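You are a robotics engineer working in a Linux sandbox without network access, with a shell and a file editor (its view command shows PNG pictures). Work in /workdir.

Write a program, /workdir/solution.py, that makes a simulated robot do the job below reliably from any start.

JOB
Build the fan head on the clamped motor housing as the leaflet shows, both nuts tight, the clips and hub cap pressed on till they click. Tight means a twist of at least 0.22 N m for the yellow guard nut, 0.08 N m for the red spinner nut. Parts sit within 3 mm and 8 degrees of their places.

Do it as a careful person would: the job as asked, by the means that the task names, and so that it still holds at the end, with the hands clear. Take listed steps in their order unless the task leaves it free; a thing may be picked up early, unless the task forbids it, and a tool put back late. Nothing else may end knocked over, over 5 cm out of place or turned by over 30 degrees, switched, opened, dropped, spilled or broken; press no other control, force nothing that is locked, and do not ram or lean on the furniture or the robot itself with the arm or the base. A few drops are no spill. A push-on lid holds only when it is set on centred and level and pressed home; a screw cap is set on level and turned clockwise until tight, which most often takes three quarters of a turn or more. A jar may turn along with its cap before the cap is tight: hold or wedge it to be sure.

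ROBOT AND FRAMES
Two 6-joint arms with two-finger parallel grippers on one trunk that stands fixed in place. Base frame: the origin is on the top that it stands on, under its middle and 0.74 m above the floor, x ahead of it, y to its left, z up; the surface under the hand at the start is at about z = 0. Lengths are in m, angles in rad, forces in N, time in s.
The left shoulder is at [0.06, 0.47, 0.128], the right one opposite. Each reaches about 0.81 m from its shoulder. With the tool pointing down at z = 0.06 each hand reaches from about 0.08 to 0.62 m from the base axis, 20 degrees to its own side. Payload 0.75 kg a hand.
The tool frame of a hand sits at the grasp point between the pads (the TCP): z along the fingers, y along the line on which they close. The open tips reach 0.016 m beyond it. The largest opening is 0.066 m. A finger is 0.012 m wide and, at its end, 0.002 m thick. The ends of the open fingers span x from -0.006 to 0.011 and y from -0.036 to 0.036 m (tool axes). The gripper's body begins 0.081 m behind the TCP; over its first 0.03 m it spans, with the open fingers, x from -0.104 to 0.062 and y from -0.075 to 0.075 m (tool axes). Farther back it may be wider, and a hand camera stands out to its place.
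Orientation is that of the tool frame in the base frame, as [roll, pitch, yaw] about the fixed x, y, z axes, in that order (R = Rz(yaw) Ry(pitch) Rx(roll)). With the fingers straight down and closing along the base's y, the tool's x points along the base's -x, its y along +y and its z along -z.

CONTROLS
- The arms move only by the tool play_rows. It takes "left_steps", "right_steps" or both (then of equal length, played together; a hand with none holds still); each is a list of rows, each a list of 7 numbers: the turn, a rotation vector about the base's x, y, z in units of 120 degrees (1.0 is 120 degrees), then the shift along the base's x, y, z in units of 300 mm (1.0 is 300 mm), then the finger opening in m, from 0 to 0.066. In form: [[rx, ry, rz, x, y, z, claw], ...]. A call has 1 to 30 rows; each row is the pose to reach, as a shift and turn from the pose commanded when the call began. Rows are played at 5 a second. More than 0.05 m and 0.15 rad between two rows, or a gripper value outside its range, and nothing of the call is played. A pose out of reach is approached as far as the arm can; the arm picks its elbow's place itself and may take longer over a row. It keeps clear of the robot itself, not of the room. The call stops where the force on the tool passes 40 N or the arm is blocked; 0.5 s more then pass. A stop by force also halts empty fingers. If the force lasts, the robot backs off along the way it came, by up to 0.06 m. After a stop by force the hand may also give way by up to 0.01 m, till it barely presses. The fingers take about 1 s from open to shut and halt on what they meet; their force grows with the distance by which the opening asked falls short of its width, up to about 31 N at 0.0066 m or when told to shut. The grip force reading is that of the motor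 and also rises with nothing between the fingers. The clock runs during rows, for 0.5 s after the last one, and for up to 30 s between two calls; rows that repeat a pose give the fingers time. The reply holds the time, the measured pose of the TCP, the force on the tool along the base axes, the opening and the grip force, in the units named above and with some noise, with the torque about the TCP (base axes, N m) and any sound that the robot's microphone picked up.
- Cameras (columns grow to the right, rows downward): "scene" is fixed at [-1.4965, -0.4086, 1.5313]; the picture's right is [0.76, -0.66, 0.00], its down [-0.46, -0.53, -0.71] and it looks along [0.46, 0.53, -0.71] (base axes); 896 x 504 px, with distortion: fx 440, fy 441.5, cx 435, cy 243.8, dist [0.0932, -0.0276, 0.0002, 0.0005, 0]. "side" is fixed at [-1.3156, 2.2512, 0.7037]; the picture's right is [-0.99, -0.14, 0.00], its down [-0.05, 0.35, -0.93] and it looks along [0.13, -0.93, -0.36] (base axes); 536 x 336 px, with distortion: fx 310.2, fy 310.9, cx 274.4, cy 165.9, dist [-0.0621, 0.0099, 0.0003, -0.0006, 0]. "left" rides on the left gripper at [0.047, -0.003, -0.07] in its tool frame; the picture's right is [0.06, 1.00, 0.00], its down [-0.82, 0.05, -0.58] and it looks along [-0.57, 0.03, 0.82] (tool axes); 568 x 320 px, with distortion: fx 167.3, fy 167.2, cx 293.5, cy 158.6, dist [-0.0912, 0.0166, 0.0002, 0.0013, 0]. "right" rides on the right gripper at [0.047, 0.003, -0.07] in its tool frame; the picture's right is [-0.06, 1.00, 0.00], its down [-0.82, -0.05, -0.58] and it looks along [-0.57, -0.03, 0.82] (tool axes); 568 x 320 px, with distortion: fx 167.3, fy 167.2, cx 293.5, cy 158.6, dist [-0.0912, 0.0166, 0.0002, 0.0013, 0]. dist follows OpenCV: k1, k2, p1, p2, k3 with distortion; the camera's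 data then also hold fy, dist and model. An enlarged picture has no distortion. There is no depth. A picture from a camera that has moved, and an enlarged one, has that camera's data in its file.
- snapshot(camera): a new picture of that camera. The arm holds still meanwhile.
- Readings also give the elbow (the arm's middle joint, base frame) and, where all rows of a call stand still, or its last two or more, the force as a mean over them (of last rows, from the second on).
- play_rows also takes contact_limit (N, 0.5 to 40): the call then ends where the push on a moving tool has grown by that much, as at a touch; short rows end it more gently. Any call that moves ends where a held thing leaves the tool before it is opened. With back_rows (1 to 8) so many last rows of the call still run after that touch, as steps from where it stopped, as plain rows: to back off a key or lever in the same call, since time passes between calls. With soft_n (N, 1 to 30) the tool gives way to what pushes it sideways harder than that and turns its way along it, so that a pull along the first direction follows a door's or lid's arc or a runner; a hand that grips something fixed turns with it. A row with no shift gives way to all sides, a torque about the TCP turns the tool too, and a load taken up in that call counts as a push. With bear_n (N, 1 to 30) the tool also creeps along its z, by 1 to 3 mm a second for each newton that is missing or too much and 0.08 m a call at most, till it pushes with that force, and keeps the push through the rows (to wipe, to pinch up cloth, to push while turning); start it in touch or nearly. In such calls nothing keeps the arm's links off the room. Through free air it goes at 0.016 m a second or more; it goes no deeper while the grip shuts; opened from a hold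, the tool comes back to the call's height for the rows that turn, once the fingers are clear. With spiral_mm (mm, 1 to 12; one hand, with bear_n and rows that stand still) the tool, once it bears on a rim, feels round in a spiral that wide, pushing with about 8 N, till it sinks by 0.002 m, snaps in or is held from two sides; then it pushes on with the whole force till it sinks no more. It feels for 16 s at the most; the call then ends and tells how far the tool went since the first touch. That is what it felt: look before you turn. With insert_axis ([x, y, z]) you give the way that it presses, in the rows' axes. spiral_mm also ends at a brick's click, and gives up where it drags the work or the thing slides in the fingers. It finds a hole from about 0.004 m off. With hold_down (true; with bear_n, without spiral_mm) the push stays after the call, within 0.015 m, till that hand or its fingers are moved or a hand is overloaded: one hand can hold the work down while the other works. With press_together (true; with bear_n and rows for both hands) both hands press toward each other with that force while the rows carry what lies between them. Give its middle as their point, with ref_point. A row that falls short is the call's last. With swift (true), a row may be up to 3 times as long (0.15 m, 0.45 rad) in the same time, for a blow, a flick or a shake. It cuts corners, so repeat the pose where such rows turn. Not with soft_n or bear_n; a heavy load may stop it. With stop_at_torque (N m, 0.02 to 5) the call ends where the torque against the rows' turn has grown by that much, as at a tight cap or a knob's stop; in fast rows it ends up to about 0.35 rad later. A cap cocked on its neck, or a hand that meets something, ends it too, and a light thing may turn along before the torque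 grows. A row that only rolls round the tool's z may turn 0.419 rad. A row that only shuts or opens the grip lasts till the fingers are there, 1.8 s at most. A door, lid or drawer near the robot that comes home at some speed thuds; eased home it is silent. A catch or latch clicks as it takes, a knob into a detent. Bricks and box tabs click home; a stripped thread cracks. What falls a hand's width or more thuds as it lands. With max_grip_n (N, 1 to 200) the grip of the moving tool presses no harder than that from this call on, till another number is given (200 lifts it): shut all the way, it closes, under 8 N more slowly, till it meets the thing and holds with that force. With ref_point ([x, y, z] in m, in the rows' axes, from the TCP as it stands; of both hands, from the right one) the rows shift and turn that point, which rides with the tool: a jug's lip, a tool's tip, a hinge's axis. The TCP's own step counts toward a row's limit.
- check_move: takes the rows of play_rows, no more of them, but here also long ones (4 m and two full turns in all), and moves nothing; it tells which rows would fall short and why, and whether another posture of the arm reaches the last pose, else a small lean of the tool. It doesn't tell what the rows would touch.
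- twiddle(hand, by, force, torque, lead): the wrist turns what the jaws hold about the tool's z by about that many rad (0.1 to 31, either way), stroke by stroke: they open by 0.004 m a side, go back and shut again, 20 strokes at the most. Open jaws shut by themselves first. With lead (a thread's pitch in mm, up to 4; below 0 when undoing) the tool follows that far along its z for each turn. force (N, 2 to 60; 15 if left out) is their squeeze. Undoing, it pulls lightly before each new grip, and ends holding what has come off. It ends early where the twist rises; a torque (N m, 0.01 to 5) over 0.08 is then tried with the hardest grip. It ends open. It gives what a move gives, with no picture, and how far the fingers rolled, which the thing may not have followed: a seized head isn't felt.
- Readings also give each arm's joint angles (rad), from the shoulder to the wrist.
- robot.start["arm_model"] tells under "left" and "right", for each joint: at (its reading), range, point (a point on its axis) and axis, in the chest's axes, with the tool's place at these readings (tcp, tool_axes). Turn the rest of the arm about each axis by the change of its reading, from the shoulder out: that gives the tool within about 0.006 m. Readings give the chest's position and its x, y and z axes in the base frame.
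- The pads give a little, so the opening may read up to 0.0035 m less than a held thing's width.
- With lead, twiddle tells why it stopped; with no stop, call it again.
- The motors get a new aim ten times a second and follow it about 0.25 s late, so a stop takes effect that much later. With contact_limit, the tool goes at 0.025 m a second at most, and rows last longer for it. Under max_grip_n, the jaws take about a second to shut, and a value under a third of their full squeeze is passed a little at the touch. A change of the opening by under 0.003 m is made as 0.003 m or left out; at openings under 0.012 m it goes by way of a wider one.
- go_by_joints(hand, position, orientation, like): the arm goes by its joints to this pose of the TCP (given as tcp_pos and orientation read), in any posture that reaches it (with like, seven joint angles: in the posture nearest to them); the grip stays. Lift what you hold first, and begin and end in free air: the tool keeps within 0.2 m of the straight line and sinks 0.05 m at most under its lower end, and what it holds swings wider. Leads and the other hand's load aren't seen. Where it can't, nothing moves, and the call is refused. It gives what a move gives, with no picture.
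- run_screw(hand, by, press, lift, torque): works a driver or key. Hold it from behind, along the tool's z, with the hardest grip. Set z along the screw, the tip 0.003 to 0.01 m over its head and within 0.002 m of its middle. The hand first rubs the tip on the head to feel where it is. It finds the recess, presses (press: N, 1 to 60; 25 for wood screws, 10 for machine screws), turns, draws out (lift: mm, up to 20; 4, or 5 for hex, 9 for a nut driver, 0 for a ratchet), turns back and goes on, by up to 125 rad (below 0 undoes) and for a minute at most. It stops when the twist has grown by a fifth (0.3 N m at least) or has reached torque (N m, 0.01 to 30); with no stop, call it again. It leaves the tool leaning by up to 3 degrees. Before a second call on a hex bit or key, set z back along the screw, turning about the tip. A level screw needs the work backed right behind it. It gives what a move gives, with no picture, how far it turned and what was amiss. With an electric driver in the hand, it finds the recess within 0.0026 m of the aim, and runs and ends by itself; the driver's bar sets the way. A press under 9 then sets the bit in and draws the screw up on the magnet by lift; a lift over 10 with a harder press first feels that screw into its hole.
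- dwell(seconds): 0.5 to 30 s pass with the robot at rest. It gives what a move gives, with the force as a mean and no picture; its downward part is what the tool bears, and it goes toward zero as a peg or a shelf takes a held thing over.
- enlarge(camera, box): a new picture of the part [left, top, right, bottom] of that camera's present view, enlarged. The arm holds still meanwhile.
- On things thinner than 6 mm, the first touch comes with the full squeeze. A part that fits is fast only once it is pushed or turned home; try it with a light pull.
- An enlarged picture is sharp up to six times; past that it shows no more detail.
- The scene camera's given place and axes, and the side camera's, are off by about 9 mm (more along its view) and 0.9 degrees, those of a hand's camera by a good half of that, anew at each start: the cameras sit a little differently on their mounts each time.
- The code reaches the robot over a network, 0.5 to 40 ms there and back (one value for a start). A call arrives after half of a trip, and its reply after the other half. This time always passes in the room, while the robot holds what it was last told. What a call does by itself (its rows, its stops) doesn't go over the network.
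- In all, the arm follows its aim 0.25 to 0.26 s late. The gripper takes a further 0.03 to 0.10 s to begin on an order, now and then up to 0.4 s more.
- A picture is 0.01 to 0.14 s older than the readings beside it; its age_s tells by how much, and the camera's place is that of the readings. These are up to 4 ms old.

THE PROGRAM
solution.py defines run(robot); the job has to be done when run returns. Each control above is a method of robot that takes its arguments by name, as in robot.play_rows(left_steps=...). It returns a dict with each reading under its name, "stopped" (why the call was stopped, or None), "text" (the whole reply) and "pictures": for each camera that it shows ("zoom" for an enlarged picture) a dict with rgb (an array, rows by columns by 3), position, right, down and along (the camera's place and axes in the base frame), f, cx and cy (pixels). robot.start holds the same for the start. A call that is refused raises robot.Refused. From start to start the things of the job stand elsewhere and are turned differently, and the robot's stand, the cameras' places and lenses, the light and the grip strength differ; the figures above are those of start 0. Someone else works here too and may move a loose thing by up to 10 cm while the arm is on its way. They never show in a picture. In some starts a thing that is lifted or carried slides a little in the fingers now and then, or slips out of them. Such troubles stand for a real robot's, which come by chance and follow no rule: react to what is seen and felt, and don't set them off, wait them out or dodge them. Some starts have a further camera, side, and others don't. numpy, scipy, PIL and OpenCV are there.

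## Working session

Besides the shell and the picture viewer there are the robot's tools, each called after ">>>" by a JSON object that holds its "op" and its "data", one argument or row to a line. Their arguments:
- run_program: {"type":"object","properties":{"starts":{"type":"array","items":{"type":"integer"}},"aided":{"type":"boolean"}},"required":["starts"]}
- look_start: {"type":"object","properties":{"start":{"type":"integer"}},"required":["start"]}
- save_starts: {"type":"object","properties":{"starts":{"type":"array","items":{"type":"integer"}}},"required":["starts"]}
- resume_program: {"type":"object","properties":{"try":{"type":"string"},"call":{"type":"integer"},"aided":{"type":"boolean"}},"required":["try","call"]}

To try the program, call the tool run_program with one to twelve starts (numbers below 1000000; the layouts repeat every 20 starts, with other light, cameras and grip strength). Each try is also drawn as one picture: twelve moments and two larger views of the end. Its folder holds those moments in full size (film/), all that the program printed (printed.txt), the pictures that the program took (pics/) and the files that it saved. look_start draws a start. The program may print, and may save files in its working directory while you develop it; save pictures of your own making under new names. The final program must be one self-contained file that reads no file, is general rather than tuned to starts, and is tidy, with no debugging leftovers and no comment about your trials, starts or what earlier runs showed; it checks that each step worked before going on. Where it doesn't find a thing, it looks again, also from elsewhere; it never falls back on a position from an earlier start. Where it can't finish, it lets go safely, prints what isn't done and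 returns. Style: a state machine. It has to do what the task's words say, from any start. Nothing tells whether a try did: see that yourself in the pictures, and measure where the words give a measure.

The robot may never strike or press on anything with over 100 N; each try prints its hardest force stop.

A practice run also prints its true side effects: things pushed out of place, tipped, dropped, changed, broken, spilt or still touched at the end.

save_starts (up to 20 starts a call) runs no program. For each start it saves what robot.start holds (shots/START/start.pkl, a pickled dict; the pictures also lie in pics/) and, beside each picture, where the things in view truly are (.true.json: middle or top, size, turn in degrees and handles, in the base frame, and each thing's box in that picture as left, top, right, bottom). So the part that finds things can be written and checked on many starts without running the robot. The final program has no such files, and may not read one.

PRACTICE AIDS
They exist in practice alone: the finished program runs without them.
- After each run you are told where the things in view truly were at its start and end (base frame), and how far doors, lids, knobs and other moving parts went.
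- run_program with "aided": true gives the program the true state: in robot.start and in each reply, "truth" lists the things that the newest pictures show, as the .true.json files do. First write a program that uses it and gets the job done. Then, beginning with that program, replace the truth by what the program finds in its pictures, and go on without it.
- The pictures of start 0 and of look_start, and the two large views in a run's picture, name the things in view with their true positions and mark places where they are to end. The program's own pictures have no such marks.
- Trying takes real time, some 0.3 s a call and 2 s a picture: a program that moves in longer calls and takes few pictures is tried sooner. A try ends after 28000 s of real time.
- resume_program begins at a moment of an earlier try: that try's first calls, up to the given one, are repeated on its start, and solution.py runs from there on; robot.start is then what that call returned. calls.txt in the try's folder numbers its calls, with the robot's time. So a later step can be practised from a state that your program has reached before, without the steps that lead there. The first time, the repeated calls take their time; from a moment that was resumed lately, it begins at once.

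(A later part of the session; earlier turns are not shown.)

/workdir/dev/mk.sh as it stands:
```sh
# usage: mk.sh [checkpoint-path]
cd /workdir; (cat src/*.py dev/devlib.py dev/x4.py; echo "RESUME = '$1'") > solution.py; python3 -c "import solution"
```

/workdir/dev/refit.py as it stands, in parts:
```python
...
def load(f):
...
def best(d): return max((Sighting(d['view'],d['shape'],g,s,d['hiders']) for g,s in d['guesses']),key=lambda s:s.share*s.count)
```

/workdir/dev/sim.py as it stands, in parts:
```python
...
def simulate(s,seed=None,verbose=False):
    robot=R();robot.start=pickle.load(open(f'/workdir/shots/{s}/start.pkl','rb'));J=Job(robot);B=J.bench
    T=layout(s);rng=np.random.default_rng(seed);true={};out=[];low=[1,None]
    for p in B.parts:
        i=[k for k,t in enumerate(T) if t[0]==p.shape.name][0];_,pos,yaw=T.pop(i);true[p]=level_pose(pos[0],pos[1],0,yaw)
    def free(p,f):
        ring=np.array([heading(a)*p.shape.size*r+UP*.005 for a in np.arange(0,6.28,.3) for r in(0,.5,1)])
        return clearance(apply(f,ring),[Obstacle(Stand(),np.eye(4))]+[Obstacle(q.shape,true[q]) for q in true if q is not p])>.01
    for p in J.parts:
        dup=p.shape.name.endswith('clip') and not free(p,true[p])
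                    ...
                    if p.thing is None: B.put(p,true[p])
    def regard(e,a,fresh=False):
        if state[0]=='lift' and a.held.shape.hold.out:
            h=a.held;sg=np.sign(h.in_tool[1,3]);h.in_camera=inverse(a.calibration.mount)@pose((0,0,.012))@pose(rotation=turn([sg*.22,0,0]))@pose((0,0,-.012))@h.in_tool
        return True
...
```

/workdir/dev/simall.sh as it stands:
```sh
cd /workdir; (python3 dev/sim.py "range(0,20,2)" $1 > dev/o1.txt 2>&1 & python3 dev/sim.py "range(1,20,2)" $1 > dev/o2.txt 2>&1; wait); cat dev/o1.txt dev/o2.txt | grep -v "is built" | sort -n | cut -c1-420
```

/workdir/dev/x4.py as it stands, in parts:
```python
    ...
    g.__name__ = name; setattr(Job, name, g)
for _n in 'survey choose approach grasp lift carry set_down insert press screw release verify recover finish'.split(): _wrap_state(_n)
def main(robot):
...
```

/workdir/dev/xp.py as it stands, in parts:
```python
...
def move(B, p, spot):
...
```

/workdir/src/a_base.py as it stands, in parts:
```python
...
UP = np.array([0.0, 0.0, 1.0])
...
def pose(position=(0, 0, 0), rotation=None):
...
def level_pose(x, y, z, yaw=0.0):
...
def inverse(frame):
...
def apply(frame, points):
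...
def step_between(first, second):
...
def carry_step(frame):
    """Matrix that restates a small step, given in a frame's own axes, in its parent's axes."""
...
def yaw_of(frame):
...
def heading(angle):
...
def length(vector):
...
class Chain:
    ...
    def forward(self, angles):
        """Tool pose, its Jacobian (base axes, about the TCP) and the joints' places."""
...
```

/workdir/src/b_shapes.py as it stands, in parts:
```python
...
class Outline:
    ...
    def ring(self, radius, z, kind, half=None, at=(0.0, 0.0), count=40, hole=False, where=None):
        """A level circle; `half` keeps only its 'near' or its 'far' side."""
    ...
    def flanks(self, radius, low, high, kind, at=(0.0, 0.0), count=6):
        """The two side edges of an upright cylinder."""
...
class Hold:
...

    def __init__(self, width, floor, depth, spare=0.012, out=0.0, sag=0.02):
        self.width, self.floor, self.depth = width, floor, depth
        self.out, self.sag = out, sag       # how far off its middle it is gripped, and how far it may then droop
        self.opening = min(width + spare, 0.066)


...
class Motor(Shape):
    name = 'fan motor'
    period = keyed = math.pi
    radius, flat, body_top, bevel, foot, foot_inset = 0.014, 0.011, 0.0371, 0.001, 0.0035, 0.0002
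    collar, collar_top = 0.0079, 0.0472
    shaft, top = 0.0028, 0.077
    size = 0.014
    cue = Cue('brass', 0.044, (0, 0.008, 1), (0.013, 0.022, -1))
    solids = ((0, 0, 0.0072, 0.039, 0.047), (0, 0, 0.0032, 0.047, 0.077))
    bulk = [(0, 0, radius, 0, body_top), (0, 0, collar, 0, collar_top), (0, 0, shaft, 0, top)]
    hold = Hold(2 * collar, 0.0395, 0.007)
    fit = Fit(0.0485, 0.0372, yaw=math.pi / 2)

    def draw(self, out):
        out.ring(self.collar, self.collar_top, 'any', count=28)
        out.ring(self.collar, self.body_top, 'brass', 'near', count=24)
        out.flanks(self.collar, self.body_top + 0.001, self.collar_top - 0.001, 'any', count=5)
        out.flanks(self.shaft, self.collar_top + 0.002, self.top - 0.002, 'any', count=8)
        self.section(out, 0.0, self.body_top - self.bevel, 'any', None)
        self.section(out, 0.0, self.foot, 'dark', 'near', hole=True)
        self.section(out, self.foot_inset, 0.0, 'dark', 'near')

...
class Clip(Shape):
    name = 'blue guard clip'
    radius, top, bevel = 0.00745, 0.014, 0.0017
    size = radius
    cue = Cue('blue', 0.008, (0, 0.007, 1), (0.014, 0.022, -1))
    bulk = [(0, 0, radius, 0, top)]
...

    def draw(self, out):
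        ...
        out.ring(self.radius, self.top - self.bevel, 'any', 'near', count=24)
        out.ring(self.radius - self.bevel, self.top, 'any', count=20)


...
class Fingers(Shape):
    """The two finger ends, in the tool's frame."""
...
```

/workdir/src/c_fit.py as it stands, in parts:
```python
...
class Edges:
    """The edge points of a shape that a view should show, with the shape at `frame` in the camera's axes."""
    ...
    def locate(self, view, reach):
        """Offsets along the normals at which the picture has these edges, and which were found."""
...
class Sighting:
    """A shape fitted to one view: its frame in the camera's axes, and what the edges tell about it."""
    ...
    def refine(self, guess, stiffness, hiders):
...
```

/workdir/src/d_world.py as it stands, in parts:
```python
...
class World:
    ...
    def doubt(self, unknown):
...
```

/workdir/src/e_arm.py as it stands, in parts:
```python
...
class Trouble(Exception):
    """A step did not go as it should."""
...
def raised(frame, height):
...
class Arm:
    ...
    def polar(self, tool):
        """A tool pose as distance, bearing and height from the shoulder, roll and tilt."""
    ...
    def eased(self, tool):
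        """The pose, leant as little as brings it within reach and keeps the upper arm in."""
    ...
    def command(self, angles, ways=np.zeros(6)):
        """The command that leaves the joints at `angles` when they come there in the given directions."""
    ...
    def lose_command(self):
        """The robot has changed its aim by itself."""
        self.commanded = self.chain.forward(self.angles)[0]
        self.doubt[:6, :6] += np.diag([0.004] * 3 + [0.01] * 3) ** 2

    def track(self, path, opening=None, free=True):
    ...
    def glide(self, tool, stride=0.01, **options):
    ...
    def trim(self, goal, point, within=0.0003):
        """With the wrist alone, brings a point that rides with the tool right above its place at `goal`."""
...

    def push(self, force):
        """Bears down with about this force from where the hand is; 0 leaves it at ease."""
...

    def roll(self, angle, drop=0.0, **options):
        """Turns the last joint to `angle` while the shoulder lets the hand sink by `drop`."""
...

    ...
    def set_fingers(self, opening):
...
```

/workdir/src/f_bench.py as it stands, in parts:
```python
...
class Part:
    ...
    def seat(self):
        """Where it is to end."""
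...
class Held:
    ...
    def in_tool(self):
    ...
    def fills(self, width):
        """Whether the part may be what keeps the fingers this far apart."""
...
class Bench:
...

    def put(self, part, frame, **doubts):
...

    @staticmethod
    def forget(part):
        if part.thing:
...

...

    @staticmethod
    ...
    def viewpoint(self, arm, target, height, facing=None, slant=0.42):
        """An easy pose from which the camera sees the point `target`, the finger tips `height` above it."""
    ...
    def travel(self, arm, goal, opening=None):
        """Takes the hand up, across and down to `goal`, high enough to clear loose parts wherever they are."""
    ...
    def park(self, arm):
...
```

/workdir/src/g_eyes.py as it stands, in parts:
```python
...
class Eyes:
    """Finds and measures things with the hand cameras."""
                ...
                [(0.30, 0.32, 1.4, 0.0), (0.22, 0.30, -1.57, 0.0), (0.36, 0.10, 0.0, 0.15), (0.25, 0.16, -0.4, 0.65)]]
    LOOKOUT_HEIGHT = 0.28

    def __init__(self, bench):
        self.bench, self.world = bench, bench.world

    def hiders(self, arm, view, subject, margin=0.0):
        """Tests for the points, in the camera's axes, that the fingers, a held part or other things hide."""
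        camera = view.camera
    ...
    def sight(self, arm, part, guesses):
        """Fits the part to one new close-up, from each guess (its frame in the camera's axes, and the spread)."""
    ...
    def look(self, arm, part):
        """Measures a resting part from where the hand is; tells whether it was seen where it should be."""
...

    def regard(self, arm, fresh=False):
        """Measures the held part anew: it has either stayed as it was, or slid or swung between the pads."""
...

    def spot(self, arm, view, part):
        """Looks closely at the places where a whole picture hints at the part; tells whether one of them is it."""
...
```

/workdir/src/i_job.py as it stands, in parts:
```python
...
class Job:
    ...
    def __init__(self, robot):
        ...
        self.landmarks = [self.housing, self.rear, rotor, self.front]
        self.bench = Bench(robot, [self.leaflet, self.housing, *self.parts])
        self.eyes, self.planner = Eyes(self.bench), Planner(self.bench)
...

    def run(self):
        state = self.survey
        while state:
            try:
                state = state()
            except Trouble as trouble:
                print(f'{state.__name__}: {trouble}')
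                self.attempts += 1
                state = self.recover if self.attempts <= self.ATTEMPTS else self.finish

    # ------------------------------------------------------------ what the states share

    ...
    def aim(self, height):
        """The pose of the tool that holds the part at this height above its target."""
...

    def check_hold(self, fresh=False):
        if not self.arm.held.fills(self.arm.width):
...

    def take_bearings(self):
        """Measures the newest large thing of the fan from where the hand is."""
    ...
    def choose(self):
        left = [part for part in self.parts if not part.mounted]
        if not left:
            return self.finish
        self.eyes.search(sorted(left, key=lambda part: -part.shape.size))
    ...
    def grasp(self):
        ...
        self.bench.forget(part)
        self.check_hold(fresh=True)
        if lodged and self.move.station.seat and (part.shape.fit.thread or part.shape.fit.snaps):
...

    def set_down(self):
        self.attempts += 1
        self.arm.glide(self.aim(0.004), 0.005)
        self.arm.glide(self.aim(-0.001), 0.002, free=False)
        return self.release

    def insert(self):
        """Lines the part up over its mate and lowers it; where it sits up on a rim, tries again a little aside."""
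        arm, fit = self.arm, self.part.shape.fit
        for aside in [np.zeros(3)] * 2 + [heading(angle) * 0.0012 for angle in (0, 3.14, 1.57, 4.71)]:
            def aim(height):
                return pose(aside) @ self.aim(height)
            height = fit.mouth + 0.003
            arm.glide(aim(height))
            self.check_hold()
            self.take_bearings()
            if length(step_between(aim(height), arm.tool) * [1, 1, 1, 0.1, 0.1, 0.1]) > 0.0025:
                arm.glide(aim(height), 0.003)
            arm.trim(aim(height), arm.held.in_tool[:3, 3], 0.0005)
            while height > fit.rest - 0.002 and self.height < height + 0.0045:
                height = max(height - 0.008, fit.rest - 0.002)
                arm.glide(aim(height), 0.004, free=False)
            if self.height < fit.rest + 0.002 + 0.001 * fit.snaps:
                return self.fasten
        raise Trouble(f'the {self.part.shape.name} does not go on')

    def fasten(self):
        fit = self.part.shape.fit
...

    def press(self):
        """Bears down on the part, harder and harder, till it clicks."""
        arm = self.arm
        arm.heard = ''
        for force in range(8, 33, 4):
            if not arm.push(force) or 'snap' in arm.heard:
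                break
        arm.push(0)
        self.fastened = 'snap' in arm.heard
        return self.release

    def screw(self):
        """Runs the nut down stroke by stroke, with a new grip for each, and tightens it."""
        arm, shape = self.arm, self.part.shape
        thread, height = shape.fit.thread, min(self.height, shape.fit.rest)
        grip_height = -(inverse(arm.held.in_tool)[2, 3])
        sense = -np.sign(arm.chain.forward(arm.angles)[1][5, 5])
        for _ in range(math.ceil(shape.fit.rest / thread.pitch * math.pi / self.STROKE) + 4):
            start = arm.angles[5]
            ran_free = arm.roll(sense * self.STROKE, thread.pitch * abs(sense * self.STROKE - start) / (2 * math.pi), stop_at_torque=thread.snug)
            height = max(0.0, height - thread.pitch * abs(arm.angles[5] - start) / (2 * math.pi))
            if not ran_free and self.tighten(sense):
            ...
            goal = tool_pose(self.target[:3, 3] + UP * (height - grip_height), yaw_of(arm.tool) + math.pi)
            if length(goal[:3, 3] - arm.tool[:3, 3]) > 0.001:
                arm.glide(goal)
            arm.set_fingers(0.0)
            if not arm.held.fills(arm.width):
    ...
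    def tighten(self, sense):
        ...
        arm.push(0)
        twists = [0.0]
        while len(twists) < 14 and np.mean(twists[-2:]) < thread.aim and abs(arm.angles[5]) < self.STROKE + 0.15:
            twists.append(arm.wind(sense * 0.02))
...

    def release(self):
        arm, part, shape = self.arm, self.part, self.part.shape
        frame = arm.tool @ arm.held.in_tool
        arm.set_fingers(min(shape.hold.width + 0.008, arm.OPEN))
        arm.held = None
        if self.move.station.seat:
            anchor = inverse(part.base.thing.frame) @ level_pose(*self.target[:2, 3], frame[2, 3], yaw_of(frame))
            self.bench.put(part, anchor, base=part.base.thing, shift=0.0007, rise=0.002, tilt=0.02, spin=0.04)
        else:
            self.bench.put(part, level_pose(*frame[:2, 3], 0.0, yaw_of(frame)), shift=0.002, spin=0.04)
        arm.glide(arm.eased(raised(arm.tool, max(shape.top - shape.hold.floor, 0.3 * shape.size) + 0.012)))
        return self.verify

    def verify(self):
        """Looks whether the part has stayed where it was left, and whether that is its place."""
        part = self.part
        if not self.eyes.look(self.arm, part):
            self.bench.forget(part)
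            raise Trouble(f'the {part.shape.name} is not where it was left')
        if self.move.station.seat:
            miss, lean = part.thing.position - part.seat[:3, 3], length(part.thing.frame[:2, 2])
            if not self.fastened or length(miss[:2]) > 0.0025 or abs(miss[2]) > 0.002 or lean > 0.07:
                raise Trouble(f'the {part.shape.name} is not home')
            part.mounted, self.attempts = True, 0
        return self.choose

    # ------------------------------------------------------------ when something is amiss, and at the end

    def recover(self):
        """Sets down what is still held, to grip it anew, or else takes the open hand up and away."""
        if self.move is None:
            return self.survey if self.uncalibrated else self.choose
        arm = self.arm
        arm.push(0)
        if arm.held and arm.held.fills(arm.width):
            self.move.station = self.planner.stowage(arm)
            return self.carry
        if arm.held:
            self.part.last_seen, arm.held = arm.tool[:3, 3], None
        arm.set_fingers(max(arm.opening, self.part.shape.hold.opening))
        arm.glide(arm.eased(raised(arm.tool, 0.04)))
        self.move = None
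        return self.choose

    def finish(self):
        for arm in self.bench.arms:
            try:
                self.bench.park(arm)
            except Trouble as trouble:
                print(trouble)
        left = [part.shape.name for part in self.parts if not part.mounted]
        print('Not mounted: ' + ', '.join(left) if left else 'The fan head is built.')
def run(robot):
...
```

View /workdir/dev/a.png

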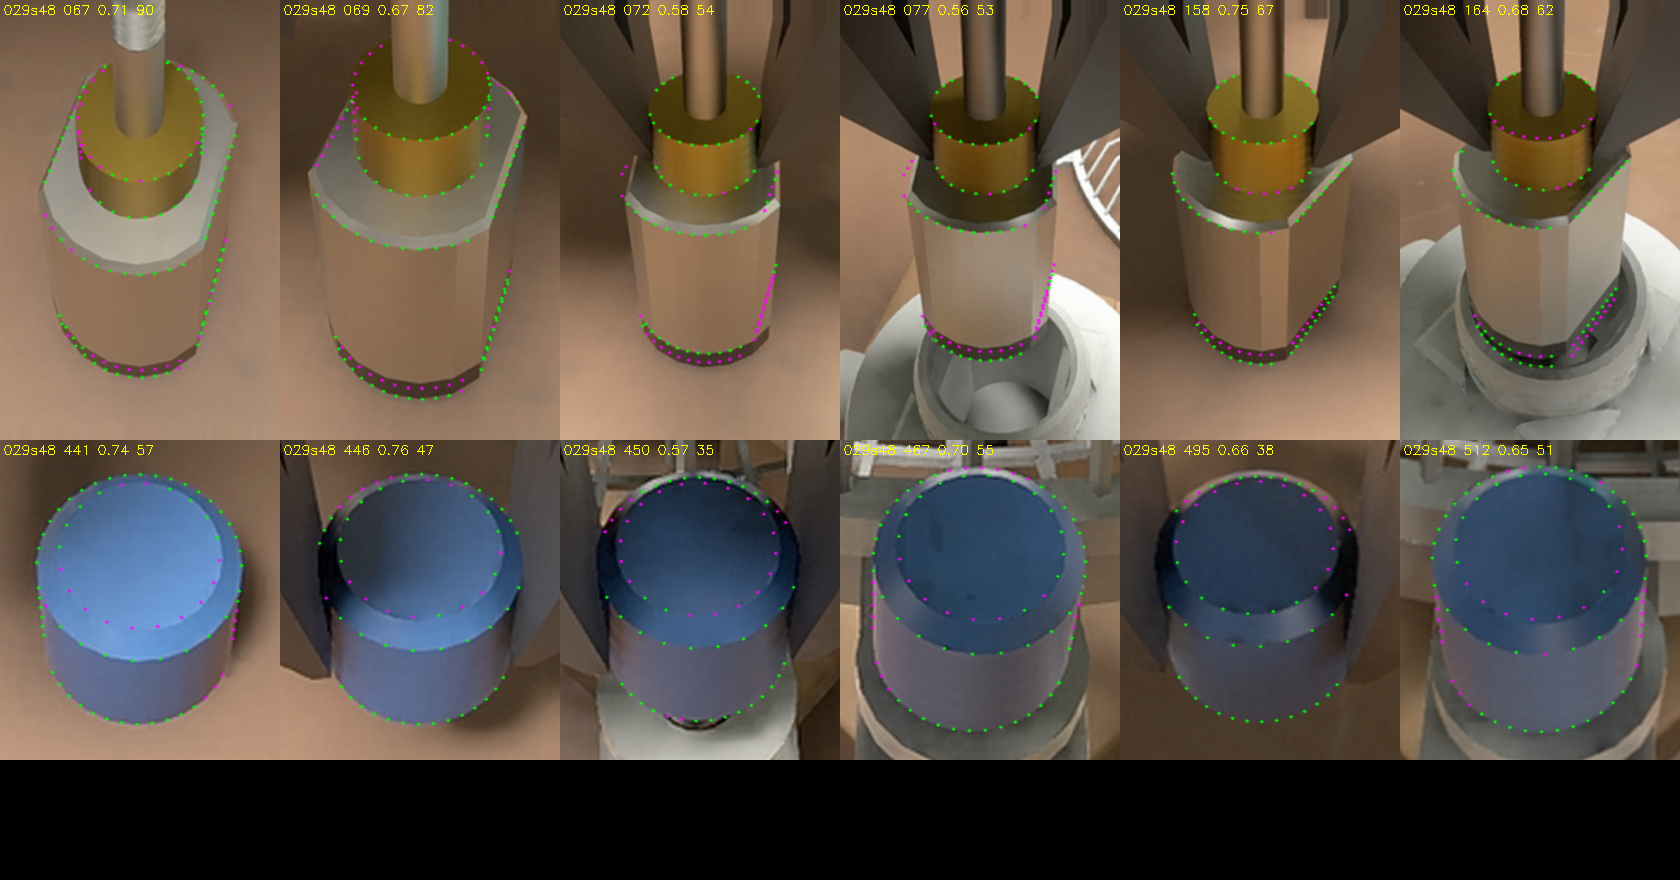

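```bash
cd /workdir && sed -i 's/solids = ((0, 0, 0.0072, 0.039, 0.047), (0, 0, 0.0032, 0.047, 0.077))/solids = ((0, 0, 0.0072, 0.039, 0.0465), (0, 0, 0.0025, 0.047, 0.077))/' src/b_shapes.py && python3 - <<'E'
def sub(f,a,b):
    s=open(f).read(); assert s.count(a)==1,(f,a,s.count(a)); open(f,'w').write(s.replace(a,b))
sub('/workdir/src/b_shapes.py',"radius, top, bevel = 0.00745, 0.014, 0.0017\n","radius, top, bevel, crown = 0.00745, 0.014, 0.0017, 0.0059\n")
sub('/workdir/src/b_shapes.py',"out.ring(self.radius - self.bevel, self.top, 'any', count=20)","out.ring(self.crown, self.top, 'any', count=20)")
sub('/workdir/src/b_shapes.py',"out.flanks(self.shaft, self.collar_top + 0.002, self.top - 0.002, 'any', count=8)","out.flanks(self.shaft, self.collar_top + 0.001, self.collar_top + 0.014, 'any', count=8)")
sub('/workdir/src/b_shapes.py',"0.014, 0.011, 0.0371, 0.001, 0.0035, 0.0002","0.014, 0.011, 0.0371, 0.001, 0.0055, 0.0002")
E
cat > dev/tune.py <<'E'
import sys;sys.path.insert(0,'/workdir/dev')
from refit import *
def tune(cls,files,steps,rounds=2):
    D=[load(f) for f in files];S=[]
    for d in D:
        s=best(d)
        if s.share>.5: S.append((d,s.frame,min(d['guesses'],key=lambda g:length(step_between(g[0],s.frame)))))
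    def score():
        t=0
        for d,fr,(g,sp) in S:
            s=Sighting.__new__(Sighting);s.view,s.shape,s.frame=d['view'],d['shape'],fr;s.refine(g,np.linalg.inv(sp*1.5+1e-12*np.eye(6)),d['hiders'])
            e=s.edges;o,f=e.locate(s.view,2.5) if 0 else Edges(s.view,s.shape,s.frame,d['hiders']).locate(s.view,2.5);t+=np.mean(f*np.exp(-.5*(o/.8)**2))
        return t/len(S)
    cur=score();print(len(S),'start',round(cur,3))
    for r in range(rounds):
        for k,st in steps.items():
            for sg in(1,-1):
                moved=False
                while True:
                    v=getattr(cls,k);setattr(cls,k,v+sg*st/(1+r));n=score()
                    if n>cur+2e-4: cur=n;moved=True
                    else: setattr(cls,k,v);break
                if moved: break
        print(round(cur,3),{k:round(getattr(cls,k)*1e3,2) for k in steps},flush=True)
E
cat > dev/t.py <<'E'
import sys;sys.path.insert(0,'dev')
from tune import *
R='/workdir/runs/029_start48/'
if sys.argv[1]=='m':
    fs=[R+'s%03d_motorf.pkl'%n for n in(67,69,72,143,153,155,158,160)]+sorted(glob.glob('/workdir/runs/02[78]*/s*_motorf.pkl'))[::2][:12]
    tune(Motor,fs,dict(foot=4e-4,shaft=1.5e-4,collar=1e-4,collar_top=3e-4,body_top=3e-4,bevel=3e-4,radius=1e-4,flat=1e-4,foot_inset=2e-4))
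else:
    fs=[R+'s%03d_clipb.pkl'%n for n in(182,184,187,189,196,439,441,444,446,467,472,474,488,490,493,512)]
    tune(Clip,fs,dict(crown=1.5e-4,bevel=2e-4,radius=1e-4,top=3e-4))
E
python3 dev/t.py m > dev/o1.txt 2>&1 & python3 dev/t.py c; wait; cat dev/o1.txt
```

```text
16 start 0.779
0.797 {'crown': 5.9, 'bevel': 1.5, 'radius': 7.45, 'top': 14.0}
0.8 {'crown': 5.98, 'bevel': 1.5, 'radius': 7.45, 'top': 14.0}
12 start 0.673
0.78 {'foot': 5.1, 'shaft': 2.95, 'collar': 8.0, 'collar_top': 47.2, 'body_top': 37.1, 'bevel': 1.0, 'radius': 13.9, 'flat': 11.1, 'foot_inset': 0.2}
0.787 {'foot': 5.1, 'shaft': 3.02, 'collar': 8.0, 'collar_top': 47.2, 'body_top': 37.1, 'bevel': 1.0, 'radius': 14.0, 'flat': 11.1, 'foot_inset': 0.2}
```

```bash
cd /workdir && python3 - <<'E'
def sub(f,a,b):
    s=open(f).read(); assert s.count(a)==1,(f,a,s.count(a)); open(f,'w').write(s.replace(a,b))
def cut(f,a,b,new):
    s=open(f).read(); i=s.index(a); j=s.index(b,i); open(f,'w').write(s[:i]+new+s[j:])
B='src/b_shapes.py'
sub(B,"0.00745, 0.014, 0.0017, 0.0059","0.00745, 0.014, 0.0015, 0.006")
sub(B,"0.014, 0.011, 0.0371, 0.001, 0.0055, 0.0002","0.014, 0.0111, 0.0371, 0.001, 0.0051, 0.0002")
sub(B,"collar, collar_top = 0.0079, 0.0472","collar, collar_top = 0.008, 0.0472")
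sub(B,"shaft, top = 0.0028, 0.077","shaft, top = 0.003, 0.077")
sub(B,"out=0.0, sag=0.02","out=0.0, sag=0.008")
A='src/e_arm.py'
sub(A,'''        """The robot has changed its aim by itself."""
        self.commanded = self.chain.forward(self.angles)[0]
        self.doubt[:6, :6] += np.diag([0.004] * 3 + [0.01] * 3) ** 2
''','''        """The robot has changed its aim by itself, so that the arm stays where it is."""
        self.commanded = self.chain.forward(self.command(self.angles))[0]
        self.doubt[:6, :6] += np.diag([0.005] * 3 + [0.02] * 3) ** 2
''')
sub(A,'''    def push(self, force):''','''    def feel_down(self, goal, careful=0.0):
        """Lowers the tool to `goal` or till it sinks no more, in shorter steps while it is more than `careful` above it."""
        gap = self.tool[2, 3] - goal[2, 3]
        while gap > 0.001:
            self.glide(raised(goal, max(gap - (0.0055 if gap > careful else 0.009), -0.003)), 0.004, free=False)
            before, gap = gap, self.tool[2, 3] - goal[2, 3]
            if gap > before - 0.001:
                break

    def push(self, force):''')
cut('src/g_eyes.py',"    def regard(","    def spot(",'''    def regard(self, arm, *changes):
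        """Measures the held part anew; of the ways in which it may have moved, a later one has to fit clearly better."""
        held = arm.held
        tool = inverse(held.in_tool)
        pads = apply(tool, (0.003, 0, Fingers.tip - held.shape.hold.depth / 2))
        carry = carry_step(level_pose(*pads, math.atan2(-tool[0, 1], tool[1, 1])))
        spreads = [np.diag(np.where(np.isnan(change), held.shape.hold.sag, change)) ** 2 for change in changes]
        best = None
        for sighting in self.sight(arm, held.part, [(held.in_camera, carry @ spread @ carry.T) for spread in spreads]):
            if best is None or sighting.count > 1.15 * best.count + 2:
                best = sighting
        if best:
            held.in_camera = best.frame
        return best is not None

''')
sub('src/g_eyes.py',"    LOOKOUT_HEIGHT = 0.28\n","""    LOOKOUT_HEIGHT = 0.28
    # How far a held part may move: along the pads, across them and up, then about these axes (nan: by its sag).
    GRIPPED = (0.0007, 0.0007, 0.0004, 0.004, 0.004, 0.04)
    STAYED = (0.00015, 0.00015, 0.00015, 0.003, 0.003, 0.004)
    SLID = (0.0006, 0.0003, 0.002, math.nan, 0.025, 0.06)
    KNOCKED = (0.0015, 0.0003, 0.002, math.nan, 0.1, 0.06)
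""")
J='src/i_job.py'
cut(J,"    def run(self):","    # ---",'''    def run(self):
        state = self.survey
        while state:
            try:
                state = state()
            except (Trouble, self.robot.Refused, np.linalg.LinAlgError) as trouble:
                print(f'{state.__name__}: {trouble}')
                self.attempts += 3 if state in (self.survey, self.choose) else 1
                state = self.recover if self.attempts < 2 * self.ATTEMPTS else self.finish

''')
sub(J,"        self.bench = Bench(robot,","        self.robot, self.bench = robot, Bench(robot,")
cut(J,"    def check_hold(","    def take_bearings",'''    def check_hold(self, *changes):
        if not self.arm.held.fills(self.arm.width):
            raise Trouble(f'the {self.part.shape.name} is not in the fingers')
        self.eyes.regard(self.arm, *(changes or (Eyes.STAYED, Eyes.SLID)))

''')
sub(J,"self.check_hold(fresh=True)","self.check_hold(Eyes.GRIPPED, Eyes.KNOCKED)")
sub(J,"        if not left:\n","        if not left or self.attempts >= self.ATTEMPTS:\n")
cut(J,"    def set_down(","    def fasten(",'''    def set_down(self):
        self.attempts += 1
        self.arm.glide(self.aim(0.005))
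        self.arm.feel_down(self.aim(-0.001))
        return self.release

    def insert(self):
        """Lines the part up over its mate and lowers it; where it sits up on a rim, tries again a little aside."""
        arm, fit = self.arm, self.part.shape.fit
        changes = [Eyes.STAYED, Eyes.SLID]
        for aside in [np.zeros(3)] * 2 + [heading(angle) * 0.0012 for angle in (0, 3.14, 1.57, 4.71)]:
            arm.glide(self.aim(fit.mouth + 0.005))
            self.check_hold(*changes)
            self.take_bearings()
            hover = pose(aside) @ self.aim(max(self.height, fit.mouth + 0.003))
            if length(step_between(hover, arm.tool) * [1, 1, 1, 0.1, 0.1, 0.1]) > 0.0025:
                arm.glide(raised(hover, 0.002), 0.003)
            arm.trim(hover, arm.held.in_tool[:3, 3], 0.0005)
            arm.feel_down(pose(aside) @ self.aim(fit.rest), fit.mouth - fit.rest - 0.003)
            if self.height < fit.rest + (0.003 if fit.snaps else 0.002):
                return self.fasten
            changes = [Eyes.STAYED, Eyes.SLID, Eyes.KNOCKED]
        raise Trouble(f'the {self.part.shape.name} does not go on')

''')
cut(J,"    def press(","    def screw(",'''    def press(self):
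        self.fastened = self.arm.press(20)
        return self.release

    def tamp(self):
        """Presses the part home with the shut finger tips, which bear more than a grip does."""
        arm, shape = self.arm, self.part.shape
        axes = arm.tool[:3, :3]
        tips = np.array([np.clip(0.004 - 0.02 * axes[2, 0], Fingers.far, Fingers.near), 0, Fingers.tip])
        goal = pose(self.part.thing.position + UP * shape.top - axes @ tips, axes)
        arm.set_fingers(0.0)
        arm.glide(raised(goal, 0.005))
        arm.trim(goal, tips, 0.0007)
        arm.feel_down(raised(goal, -0.002))
        self.fastened = arm.press(32)
        self.bench.mate(self.part, self.target)
        arm.glide(arm.eased(raised(arm.tool, 0.016)))
        arm.set_fingers(shape.hold.opening)
        return self.verify

''')
sub(J,'''            if length(goal[:3, 3] - arm.tool[:3, 3]) > 0.001:
                arm.glide(goal)
''','''            if length(goal[:3, 3] - arm.tool[:3, 3]) > 0.0025:
                arm.glide(goal)
            arm.trim(goal, (0, 0, Fingers.tip), 0.0008)
''')
sub(J,'''        arm.push(0)
        twists = [0.0]
        while len(twists) < 14''','''        twists = [0.0]
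        while len(twists) < 16''')
cut(J,"    def release(","    # ------------------------------------------------------------ when",'''    def release(self):
        arm, part, shape = self.arm, self.part, self.part.shape
        frame = arm.tool @ arm.held.in_tool
        arm.set_fingers(min(shape.hold.width + 0.008, arm.OPEN))
        arm.held = None
        if self.move.station.seat:
            height = 0.0 if self.fastened else np.clip(frame[2, 3] - self.target[2, 3], 0.002, shape.fit.mouth)
            self.bench.mate(part, level_pose(*self.target[:3, 3] + UP * height, yaw_of(frame)))
        else:
            self.bench.put(part, level_pose(*frame[:2, 3], 0.0, yaw_of(frame)), shift=0.002, spin=0.06)
        arm.glide(arm.eased(raised(arm.tool, max(shape.top - shape.hold.floor, 0.3 * shape.size) + 0.012)))
        if self.move.station.seat and shape.fit.snaps and not self.fastened and self.eyes.look(arm, part):
            return self.tamp
        return self.verify

    def verify(self):
        """Looks whether the part has stayed where it was left, and whether that is its place."""
        arm, part = self.arm, self.part
        seen = self.eyes.look(arm, part)
        for swing in (0.9, -0.9):
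            if not seen:
                target = part.thing.position + UP * part.shape.top
                self.bench.travel(arm, self.bench.viewpoint(arm, target, 0.06, arm.polar(pose(target))[1] + swing), arm.OPEN)
                seen = self.eyes.look(arm, part)
        if not seen:
            self.bench.forget(part)
            raise Trouble(f'the {part.shape.name} is not where it was left')
        if self.move.station.seat:
            miss, lean = part.thing.position - part.seat[:3, 3], length(part.thing.frame[:2, 2])
            if not self.fastened or length(miss[:2]) > 0.0025 or miss[2] > 0.002 or lean > 0.07:
                raise Trouble(f'the {part.shape.name} is not home')
            part.mounted, self.attempts = True, 0
        return self.choose

''')
sub(J,'''            try:
                self.bench.park(arm)
            except Trouble as trouble:
''','''            try:
                if arm.held:
                    arm.feel_down(raised(arm.tool, -(arm.tool @ arm.held.in_tool)[2, 3]), 0.36)
                    arm.set_fingers(arm.OPEN)
                    arm.held = None
                self.bench.park(arm)
            except (Trouble, self.robot.Refused) as trouble:
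''')
sub(A,'''    def roll(self, angle,''','''    def press(self, most):
        """Bears down harder and harder till something clicks; tells whether it did."""
        self.heard = ''
        for force in range(8, most + 1, 4):
            if not self.push(force) or 'snap' in self.heard:
                break
        self.push(0)
        return 'snap' in self.heard

    def roll(self, angle,''')
sub('src/f_bench.py','''    @staticmethod
    def forget(''','''    def mate(self, part, frame):
        """Notes that the part sits on its base, about at `frame`."""
        base = part.base.thing
        self.put(part, inverse(base.frame) @ frame, base=base, shift=0.0007, rise=0.0025, tilt=0.02, spin=0.04)

    @staticmethod
    def forget(''')
sub('dev/x4.py',"insert press screw","insert press tamp screw")
sub('dev/sim.py',"def regard(e,a,fresh=False)","def regard(e,a,*c)")
sub('dev/sim.py',"robot=R();","robot=R();robot.Refused=KeyError;")
E
sh dev/mk.sh
```

```text
(no output)
```

>>> {"op": "run_program", "data": {
  "starts": [48,41,42,53]
}}

```text
start 48: the program ran to its end; ended at 1156 s after 686 calls; force stops 7, the hardest at 40 N; side effects: none; picture: runs/030_start48/film.png
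truly, at the start (base frame, m): fan motor middle [0.481, 0.32, 0.039], turned 31.0 degrees; grey rear guard middle [0.191, 0.078, 0.022], turned 159.0 degrees; teal rotor middle [0.554, 0.215, 0.01], turned 92.0 degrees; white front guard middle [0.282, -0.198, 0.026], turned -120.0 degrees; yellow guard nut middle [0.318, 0.33, 0.007], turned -160.0 degrees; red spinner nut middle [0.442, -0.374, 0.008], turned 125.0 degrees; teal hub cap middle [0.302, -0.368, 0.007], turned 86.0 degrees; blue guard clip middle [0.479, -0.415, 0.007], turned 85.0 degrees; blue guard clip middle [0.511, -0.263, 0.007], turned 44.0 degrees; blue guard clip middle [0.531, -0.446, 0.007], turned -147.0 degrees
truly, at the end (base frame, m): fan motor middle [0.36, -0.021, 0.087], turned -94.0 degrees; grey rear guard middle [0.36, -0.02, 0.092], turned 179.0 degrees; teal rotor middle [0.368, -0.02, 0.106], turned 44.0 degrees; white front guard middle [0.36, -0.021, 0.127], turned -91.0 degrees; yellow guard nut middle [0.36, -0.02, 0.081], turned 150.0 degrees; red spinner nut middle [0.36, -0.021, 0.124], turned 118.0 degrees; teal hub cap middle [0.36, -0.021, 0.148], turned 42.0 degrees; blue guard clip middle [0.284, -0.095, 0.112], turned 128.0 degrees; blue guard clip middle [0.437, 0.054, 0.112], turned 81.0 degrees; blue guard clip middle [0.435, -0.097, 0.112], turned 26.0 degrees; leaflet middle [0.679, -0.174, 0.133], turned -92.0 degrees
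approach: the yellow guard nut is not where it was
verify: the blue guard clip is not home
verify: the blue guard clip is not home
verify: the blue guard clip is not home
verify: the blue guard clip is not home
verify: the blue guard clip is not home
verify: the blue guard clip is not home
The fan head is built.

start 41: the program ran to its end; ended at 957 s after 539 calls; force stops 1, the hardest at 40 N; side effects: none; picture: runs/030_start41/film.png
truly, at the start (base frame, m): fan motor middle [0.221, -0.032, 0.039], turned 127.0 degrees; grey rear guard middle [0.24, 0.143, 0.022], turned -76.0 degrees; teal rotor middle [0.569, 0.231, 0.01], turned -126.0 degrees; white front guard middle [0.359, -0.245, 0.026], turned -91.0 degrees; yellow guard nut middle [0.181, 0.32, 0.007], turned -59.0 degrees; red spinner nut middle [0.401, -0.033, 0.008], turned -134.0 degrees; teal hub cap middle [0.205, -0.397, 0.007], turned -150.0 degrees; blue guard clip middle [0.216, -0.16, 0.007], turned 131.0 degrees; blue guard clip middle [0.453, -0.113, 0.007], turned 19.0 degrees; blue guard clip middle [0.495, -0.226, 0.007], turned -46.0 degrees; blue guard clip middle [0.336, -0.436, 0.007], turned -74.0 degrees; leaflet middle [0.634, -0.14, 0.133], turned -90.0 degrees
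truly, at the end (base frame, m): grey rear guard middle [0.31, -0.02, 0.092], turned -89.0 degrees; teal rotor middle [0.304, -0.014, 0.106], turned 175.0 degrees; white front guard middle [0.309, -0.02, 0.127], turned -89.0 degrees; yellow guard nut middle [0.31, -0.02, 0.081], turned -77.0 degrees; red spinner nut middle [0.31, -0.019, 0.124], turned 175.0 degrees; teal hub cap middle [0.309, -0.02, 0.148], turned 15.0 degrees; blue guard clip middle [0.384, 0.057, 0.112], turned 109.0 degrees; blue guard clip middle [0.233, 0.055, 0.112], turned 3.0 degrees; blue guard clip middle [0.386, -0.094, 0.112], turned 179.0 degrees; blue guard clip middle [0.235, -0.096, 0.112], turned -43.0 degrees; leaflet middle [0.634, -0.14, 0.133], turned -90.0 degrees
verify: the blue guard clip is not home
The fan head is built.

start 42: the program ran to its end; ended at 1141 s after 635 calls; force stops 1, the hardest at 40 N; side effects: none; picture: runs/030_start42/film.png
truly, at the start (base frame, m): fan motor middle [0.288, 0.03, 0.039], turned -92.0 degrees; grey rear guard middle [0.325, 0.212, 0.022], turned -80.0 degrees; teal rotor middle [0.568, 0.205, 0.01], turned -68.0 degrees; white front guard middle [0.24, -0.183, 0.026], turned -105.0 degrees; yellow guard nut middle [0.383, 0.406, 0.007], turned 177.0 degrees; red spinner nut middle [0.475, 0.024, 0.008], turned 63.0 degrees; teal hub cap middle [0.249, -0.384, 0.007], turned 146.0 degrees; blue guard clip middle [0.27, 0.071, 0.007], turned 153.0 degrees; blue guard clip middle [0.375, -0.337, 0.007], turned -163.0 degrees; blue guard clip middle [0.441, -0.107, 0.007], turned 149.0 degrees; blue guard clip middle [0.37, -0.442, 0.007], turned 129.0 degrees; leaflet middle [0.631, -0.196, 0.133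], turned -88.0 degrees
truly, at the end (base frame, m): fan motor middle [0.36, -0.019, 0.087], turned -94.0 degrees; grey rear guard middle [0.36, -0.021, 0.092], turned -91.0 degrees; teal rotor middle [0.352, -0.022, 0.106], turned -123.0 degrees; white front guard middle [0.36, -0.021, 0.127], turned -91.0 degrees; yellow guard nut middle [0.36, -0.02, 0.081], turned 99.0 degrees; teal hub cap middle [0.249, -0.384, 0.007], turned 146.0 degrees; blue guard clip middle [0.286, 0.056, 0.112], turned -156.0 degrees; blue guard clip middle [0.435, -0.098, 0.112], turned 136.0 degrees; blue guard clip middle [0.437, 0.054, 0.113], turned 166.0 degrees; blue guard clip middle [0.283, -0.095, 0.112], turned 172.0 degrees; leaflet middle [0.631, -0.196, 0.133], turned -88.0 degrees
carry: the right arm was stopped on its way
approach: the red spinner nut is not where it was
tamp: the right arm cannot reach a place on its way
approach: the blue guard clip is not where it was
choose: not found: blue guard clip
choose: not found: blue guard clip
Not mounted: blue guard clip, teal hub cap

start 53: the program ran to its end; ended at 869 s after 473 calls; force stops 1, the hardest at 40 N; side effects: none; picture: runs/030_start53/film.png
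truly, at the start (base frame, m): fan motor middle [0.305, -0.118, 0.039], turned -56.0 degrees; grey rear guard middle [0.109, 0.214, 0.022], turned -65.0 degrees; teal rotor middle [0.349, 0.25, 0.01], turned 87.0 degrees; white front guard middle [0.006, -0.2, 0.026], turned -131.0 degrees; yellow guard nut middle [0.251, 0.41, 0.007], turned -136.0 degrees; red spinner nut middle [0.321, -0.169, 0.008], turned 176.0 degrees; teal hub cap middle [0.236, -0.299, 0.007], turned 8.0 degrees; blue guard clip middle [0.353, -0.085, 0.007], turned 151.0 degrees; blue guard clip middle [0.309, -0.272, 0.007], turned -129.0 degrees; blue guard clip middle [0.311, -0.319, 0.007], turned 171.0 degrees; leaflet middle [0.484, -0.14, 0.133], turned -90.0 degrees
truly, at the end (base frame, m): fan motor middle [0.16, -0.021, 0.087], turned -94.0 degrees; grey rear guard middle [0.159, -0.02, 0.092], turned 90.0 degrees; teal rotor middle [0.168, -0.021, 0.106], turned 39.0 degrees; white front guard middle [0.16, -0.019, 0.127], turned -180.0 degrees; yellow guard nut middle [0.16, -0.02, 0.081], turned 119.0 degrees; teal hub cap middle [0.236, -0.299, 0.007], turned 8.0 degrees; blue guard clip middle [0.235, -0.095, 0.112], turned -164.0 degrees; blue guard clip middle [0.164, 0.058, 0.007], turned 60.0 degrees; blue guard clip middle [0.235, 0.056, 0.112], turned 122.0 degrees; leaflet middle [0.484, -0.14, 0.133], turned -90.0 degrees
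carry: the left arm has no free way
choose: no hand can take the blue guard clip to its seat
choose: no hand can take the blue guard clip to its seat
choose: no hand can take the blue guard clip to its seat
Not mounted: blue guard clip, teal hub cap
```

```bash
cd /workdir; ls; wc -l src/*.py; ls runs | tail -20; python3 dev/sum.py 030
```

```text
dev
pics
runs
shots
solution.py
src
src_v1
start0
  195 src/a_base.py
  438 src/b_shapes.py
  183 src/c_fit.py
  140 src/d_world.py
  263 src/e_arm.py
  151 src/f_bench.py
  141 src/g_eyes.py
  166 src/h_plan.py
  306 src/i_job.py
 1983 total
027_start25
027_start26
027_start27
027_start28
027_start29
027_start30
028_start31
028_start32
028_start33
028_start34
028_start35
028_start36
028_start37
028_start38
028_start39
029_start48
030_start41
030_start42
030_start48
030_start53
030_start41 69:motR= 97:nutrR> 116:guagL= 142:nutyL> 159:nutyL=x5 219:rotL= 245:nutrR=x9 344:guawR= 366:cliR= 392:cliR= 420:cliR {458 stopped in row 2 (right hand): the force on the to} [462 verify blue guard clip is not home] 465:cliL= 481:cliR= 508:capR= [539 957] cpu 28.96652
030_start42 69:motR {79 stopped in row 6 (right hand): the held thing left} [79 carry right arm was stopped on its way] 86:motR= 111:nutrL> [114 approach red spinner nut is not where it was] 120:nutrR> 137:cliR> 154:cliL> 172:guagL= 196:nutyL> 212:nutyR=x5 280:rotL= 304:nutrR=x8 390:guawR= 417:cliR= 441:cliL= 469:cliR= 496:cliR {515 stopped in row 2 (right hand): the force on the to} [520 tamp right arm cannot reach a place on its way] 523:cliL [526 approach blue guard clip is not where it was] [581 choose not found: blue guard clip] [634 choose not found: blue guard clip] [635 1141] cpu 42.8817
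030_start48 66:motL= 90:cliL> 108:guagL= 133:nutyL> [135 approach yellow guard nut is not where it was] 147:nutyL> 164:nutyR=x5 225:rotL= 249:nutrR=x8 331:guawR= 352:cliR= 376:cliL {410 stopped in row 2 (left hand): the force on the too} [414 verify blue guard clip is not home] 417:cliL= 431:cliR {467 stopped in row 2 (right hand): the force on the to} [471 verify blue guard clip is not home] 474:cliR {500 stopped in row 2 (right hand): the force on the to} [504 verify blue guard clip is not home] 507:cliR {535 stopped in row 2 (right hand): the force on the to} [539 verify blue guard clip is not home] 542:cliR {566 stopped in row 2 (right hand): the force on the to} [570 verify blue guard clip is not home] 573:cliR= 602:cliR {625 stopped in row 2 (right hand): the force on the to} {640 stopped in row 2 (right hand): the force on the to} [644 verify blue guard clip is not home] 647:cliL= 661:capR= [686 1156] cpu 33.1048
030_start53 100:motR= 129:guagL [139 carry left arm has no free way] 147:guagL= 169:nutyL=x5 225:rotL= 250:nutrR=x8 341:guawR= 367:cliR= 395:cliR= 418:cliR= [443 choose no hand can take blue guard clip to its seat] [460 choose no hand can take blue guard clip to its seat] [472 choose no hand can take blue guard clip to its seat] [473 869] cpu 35.69922
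```

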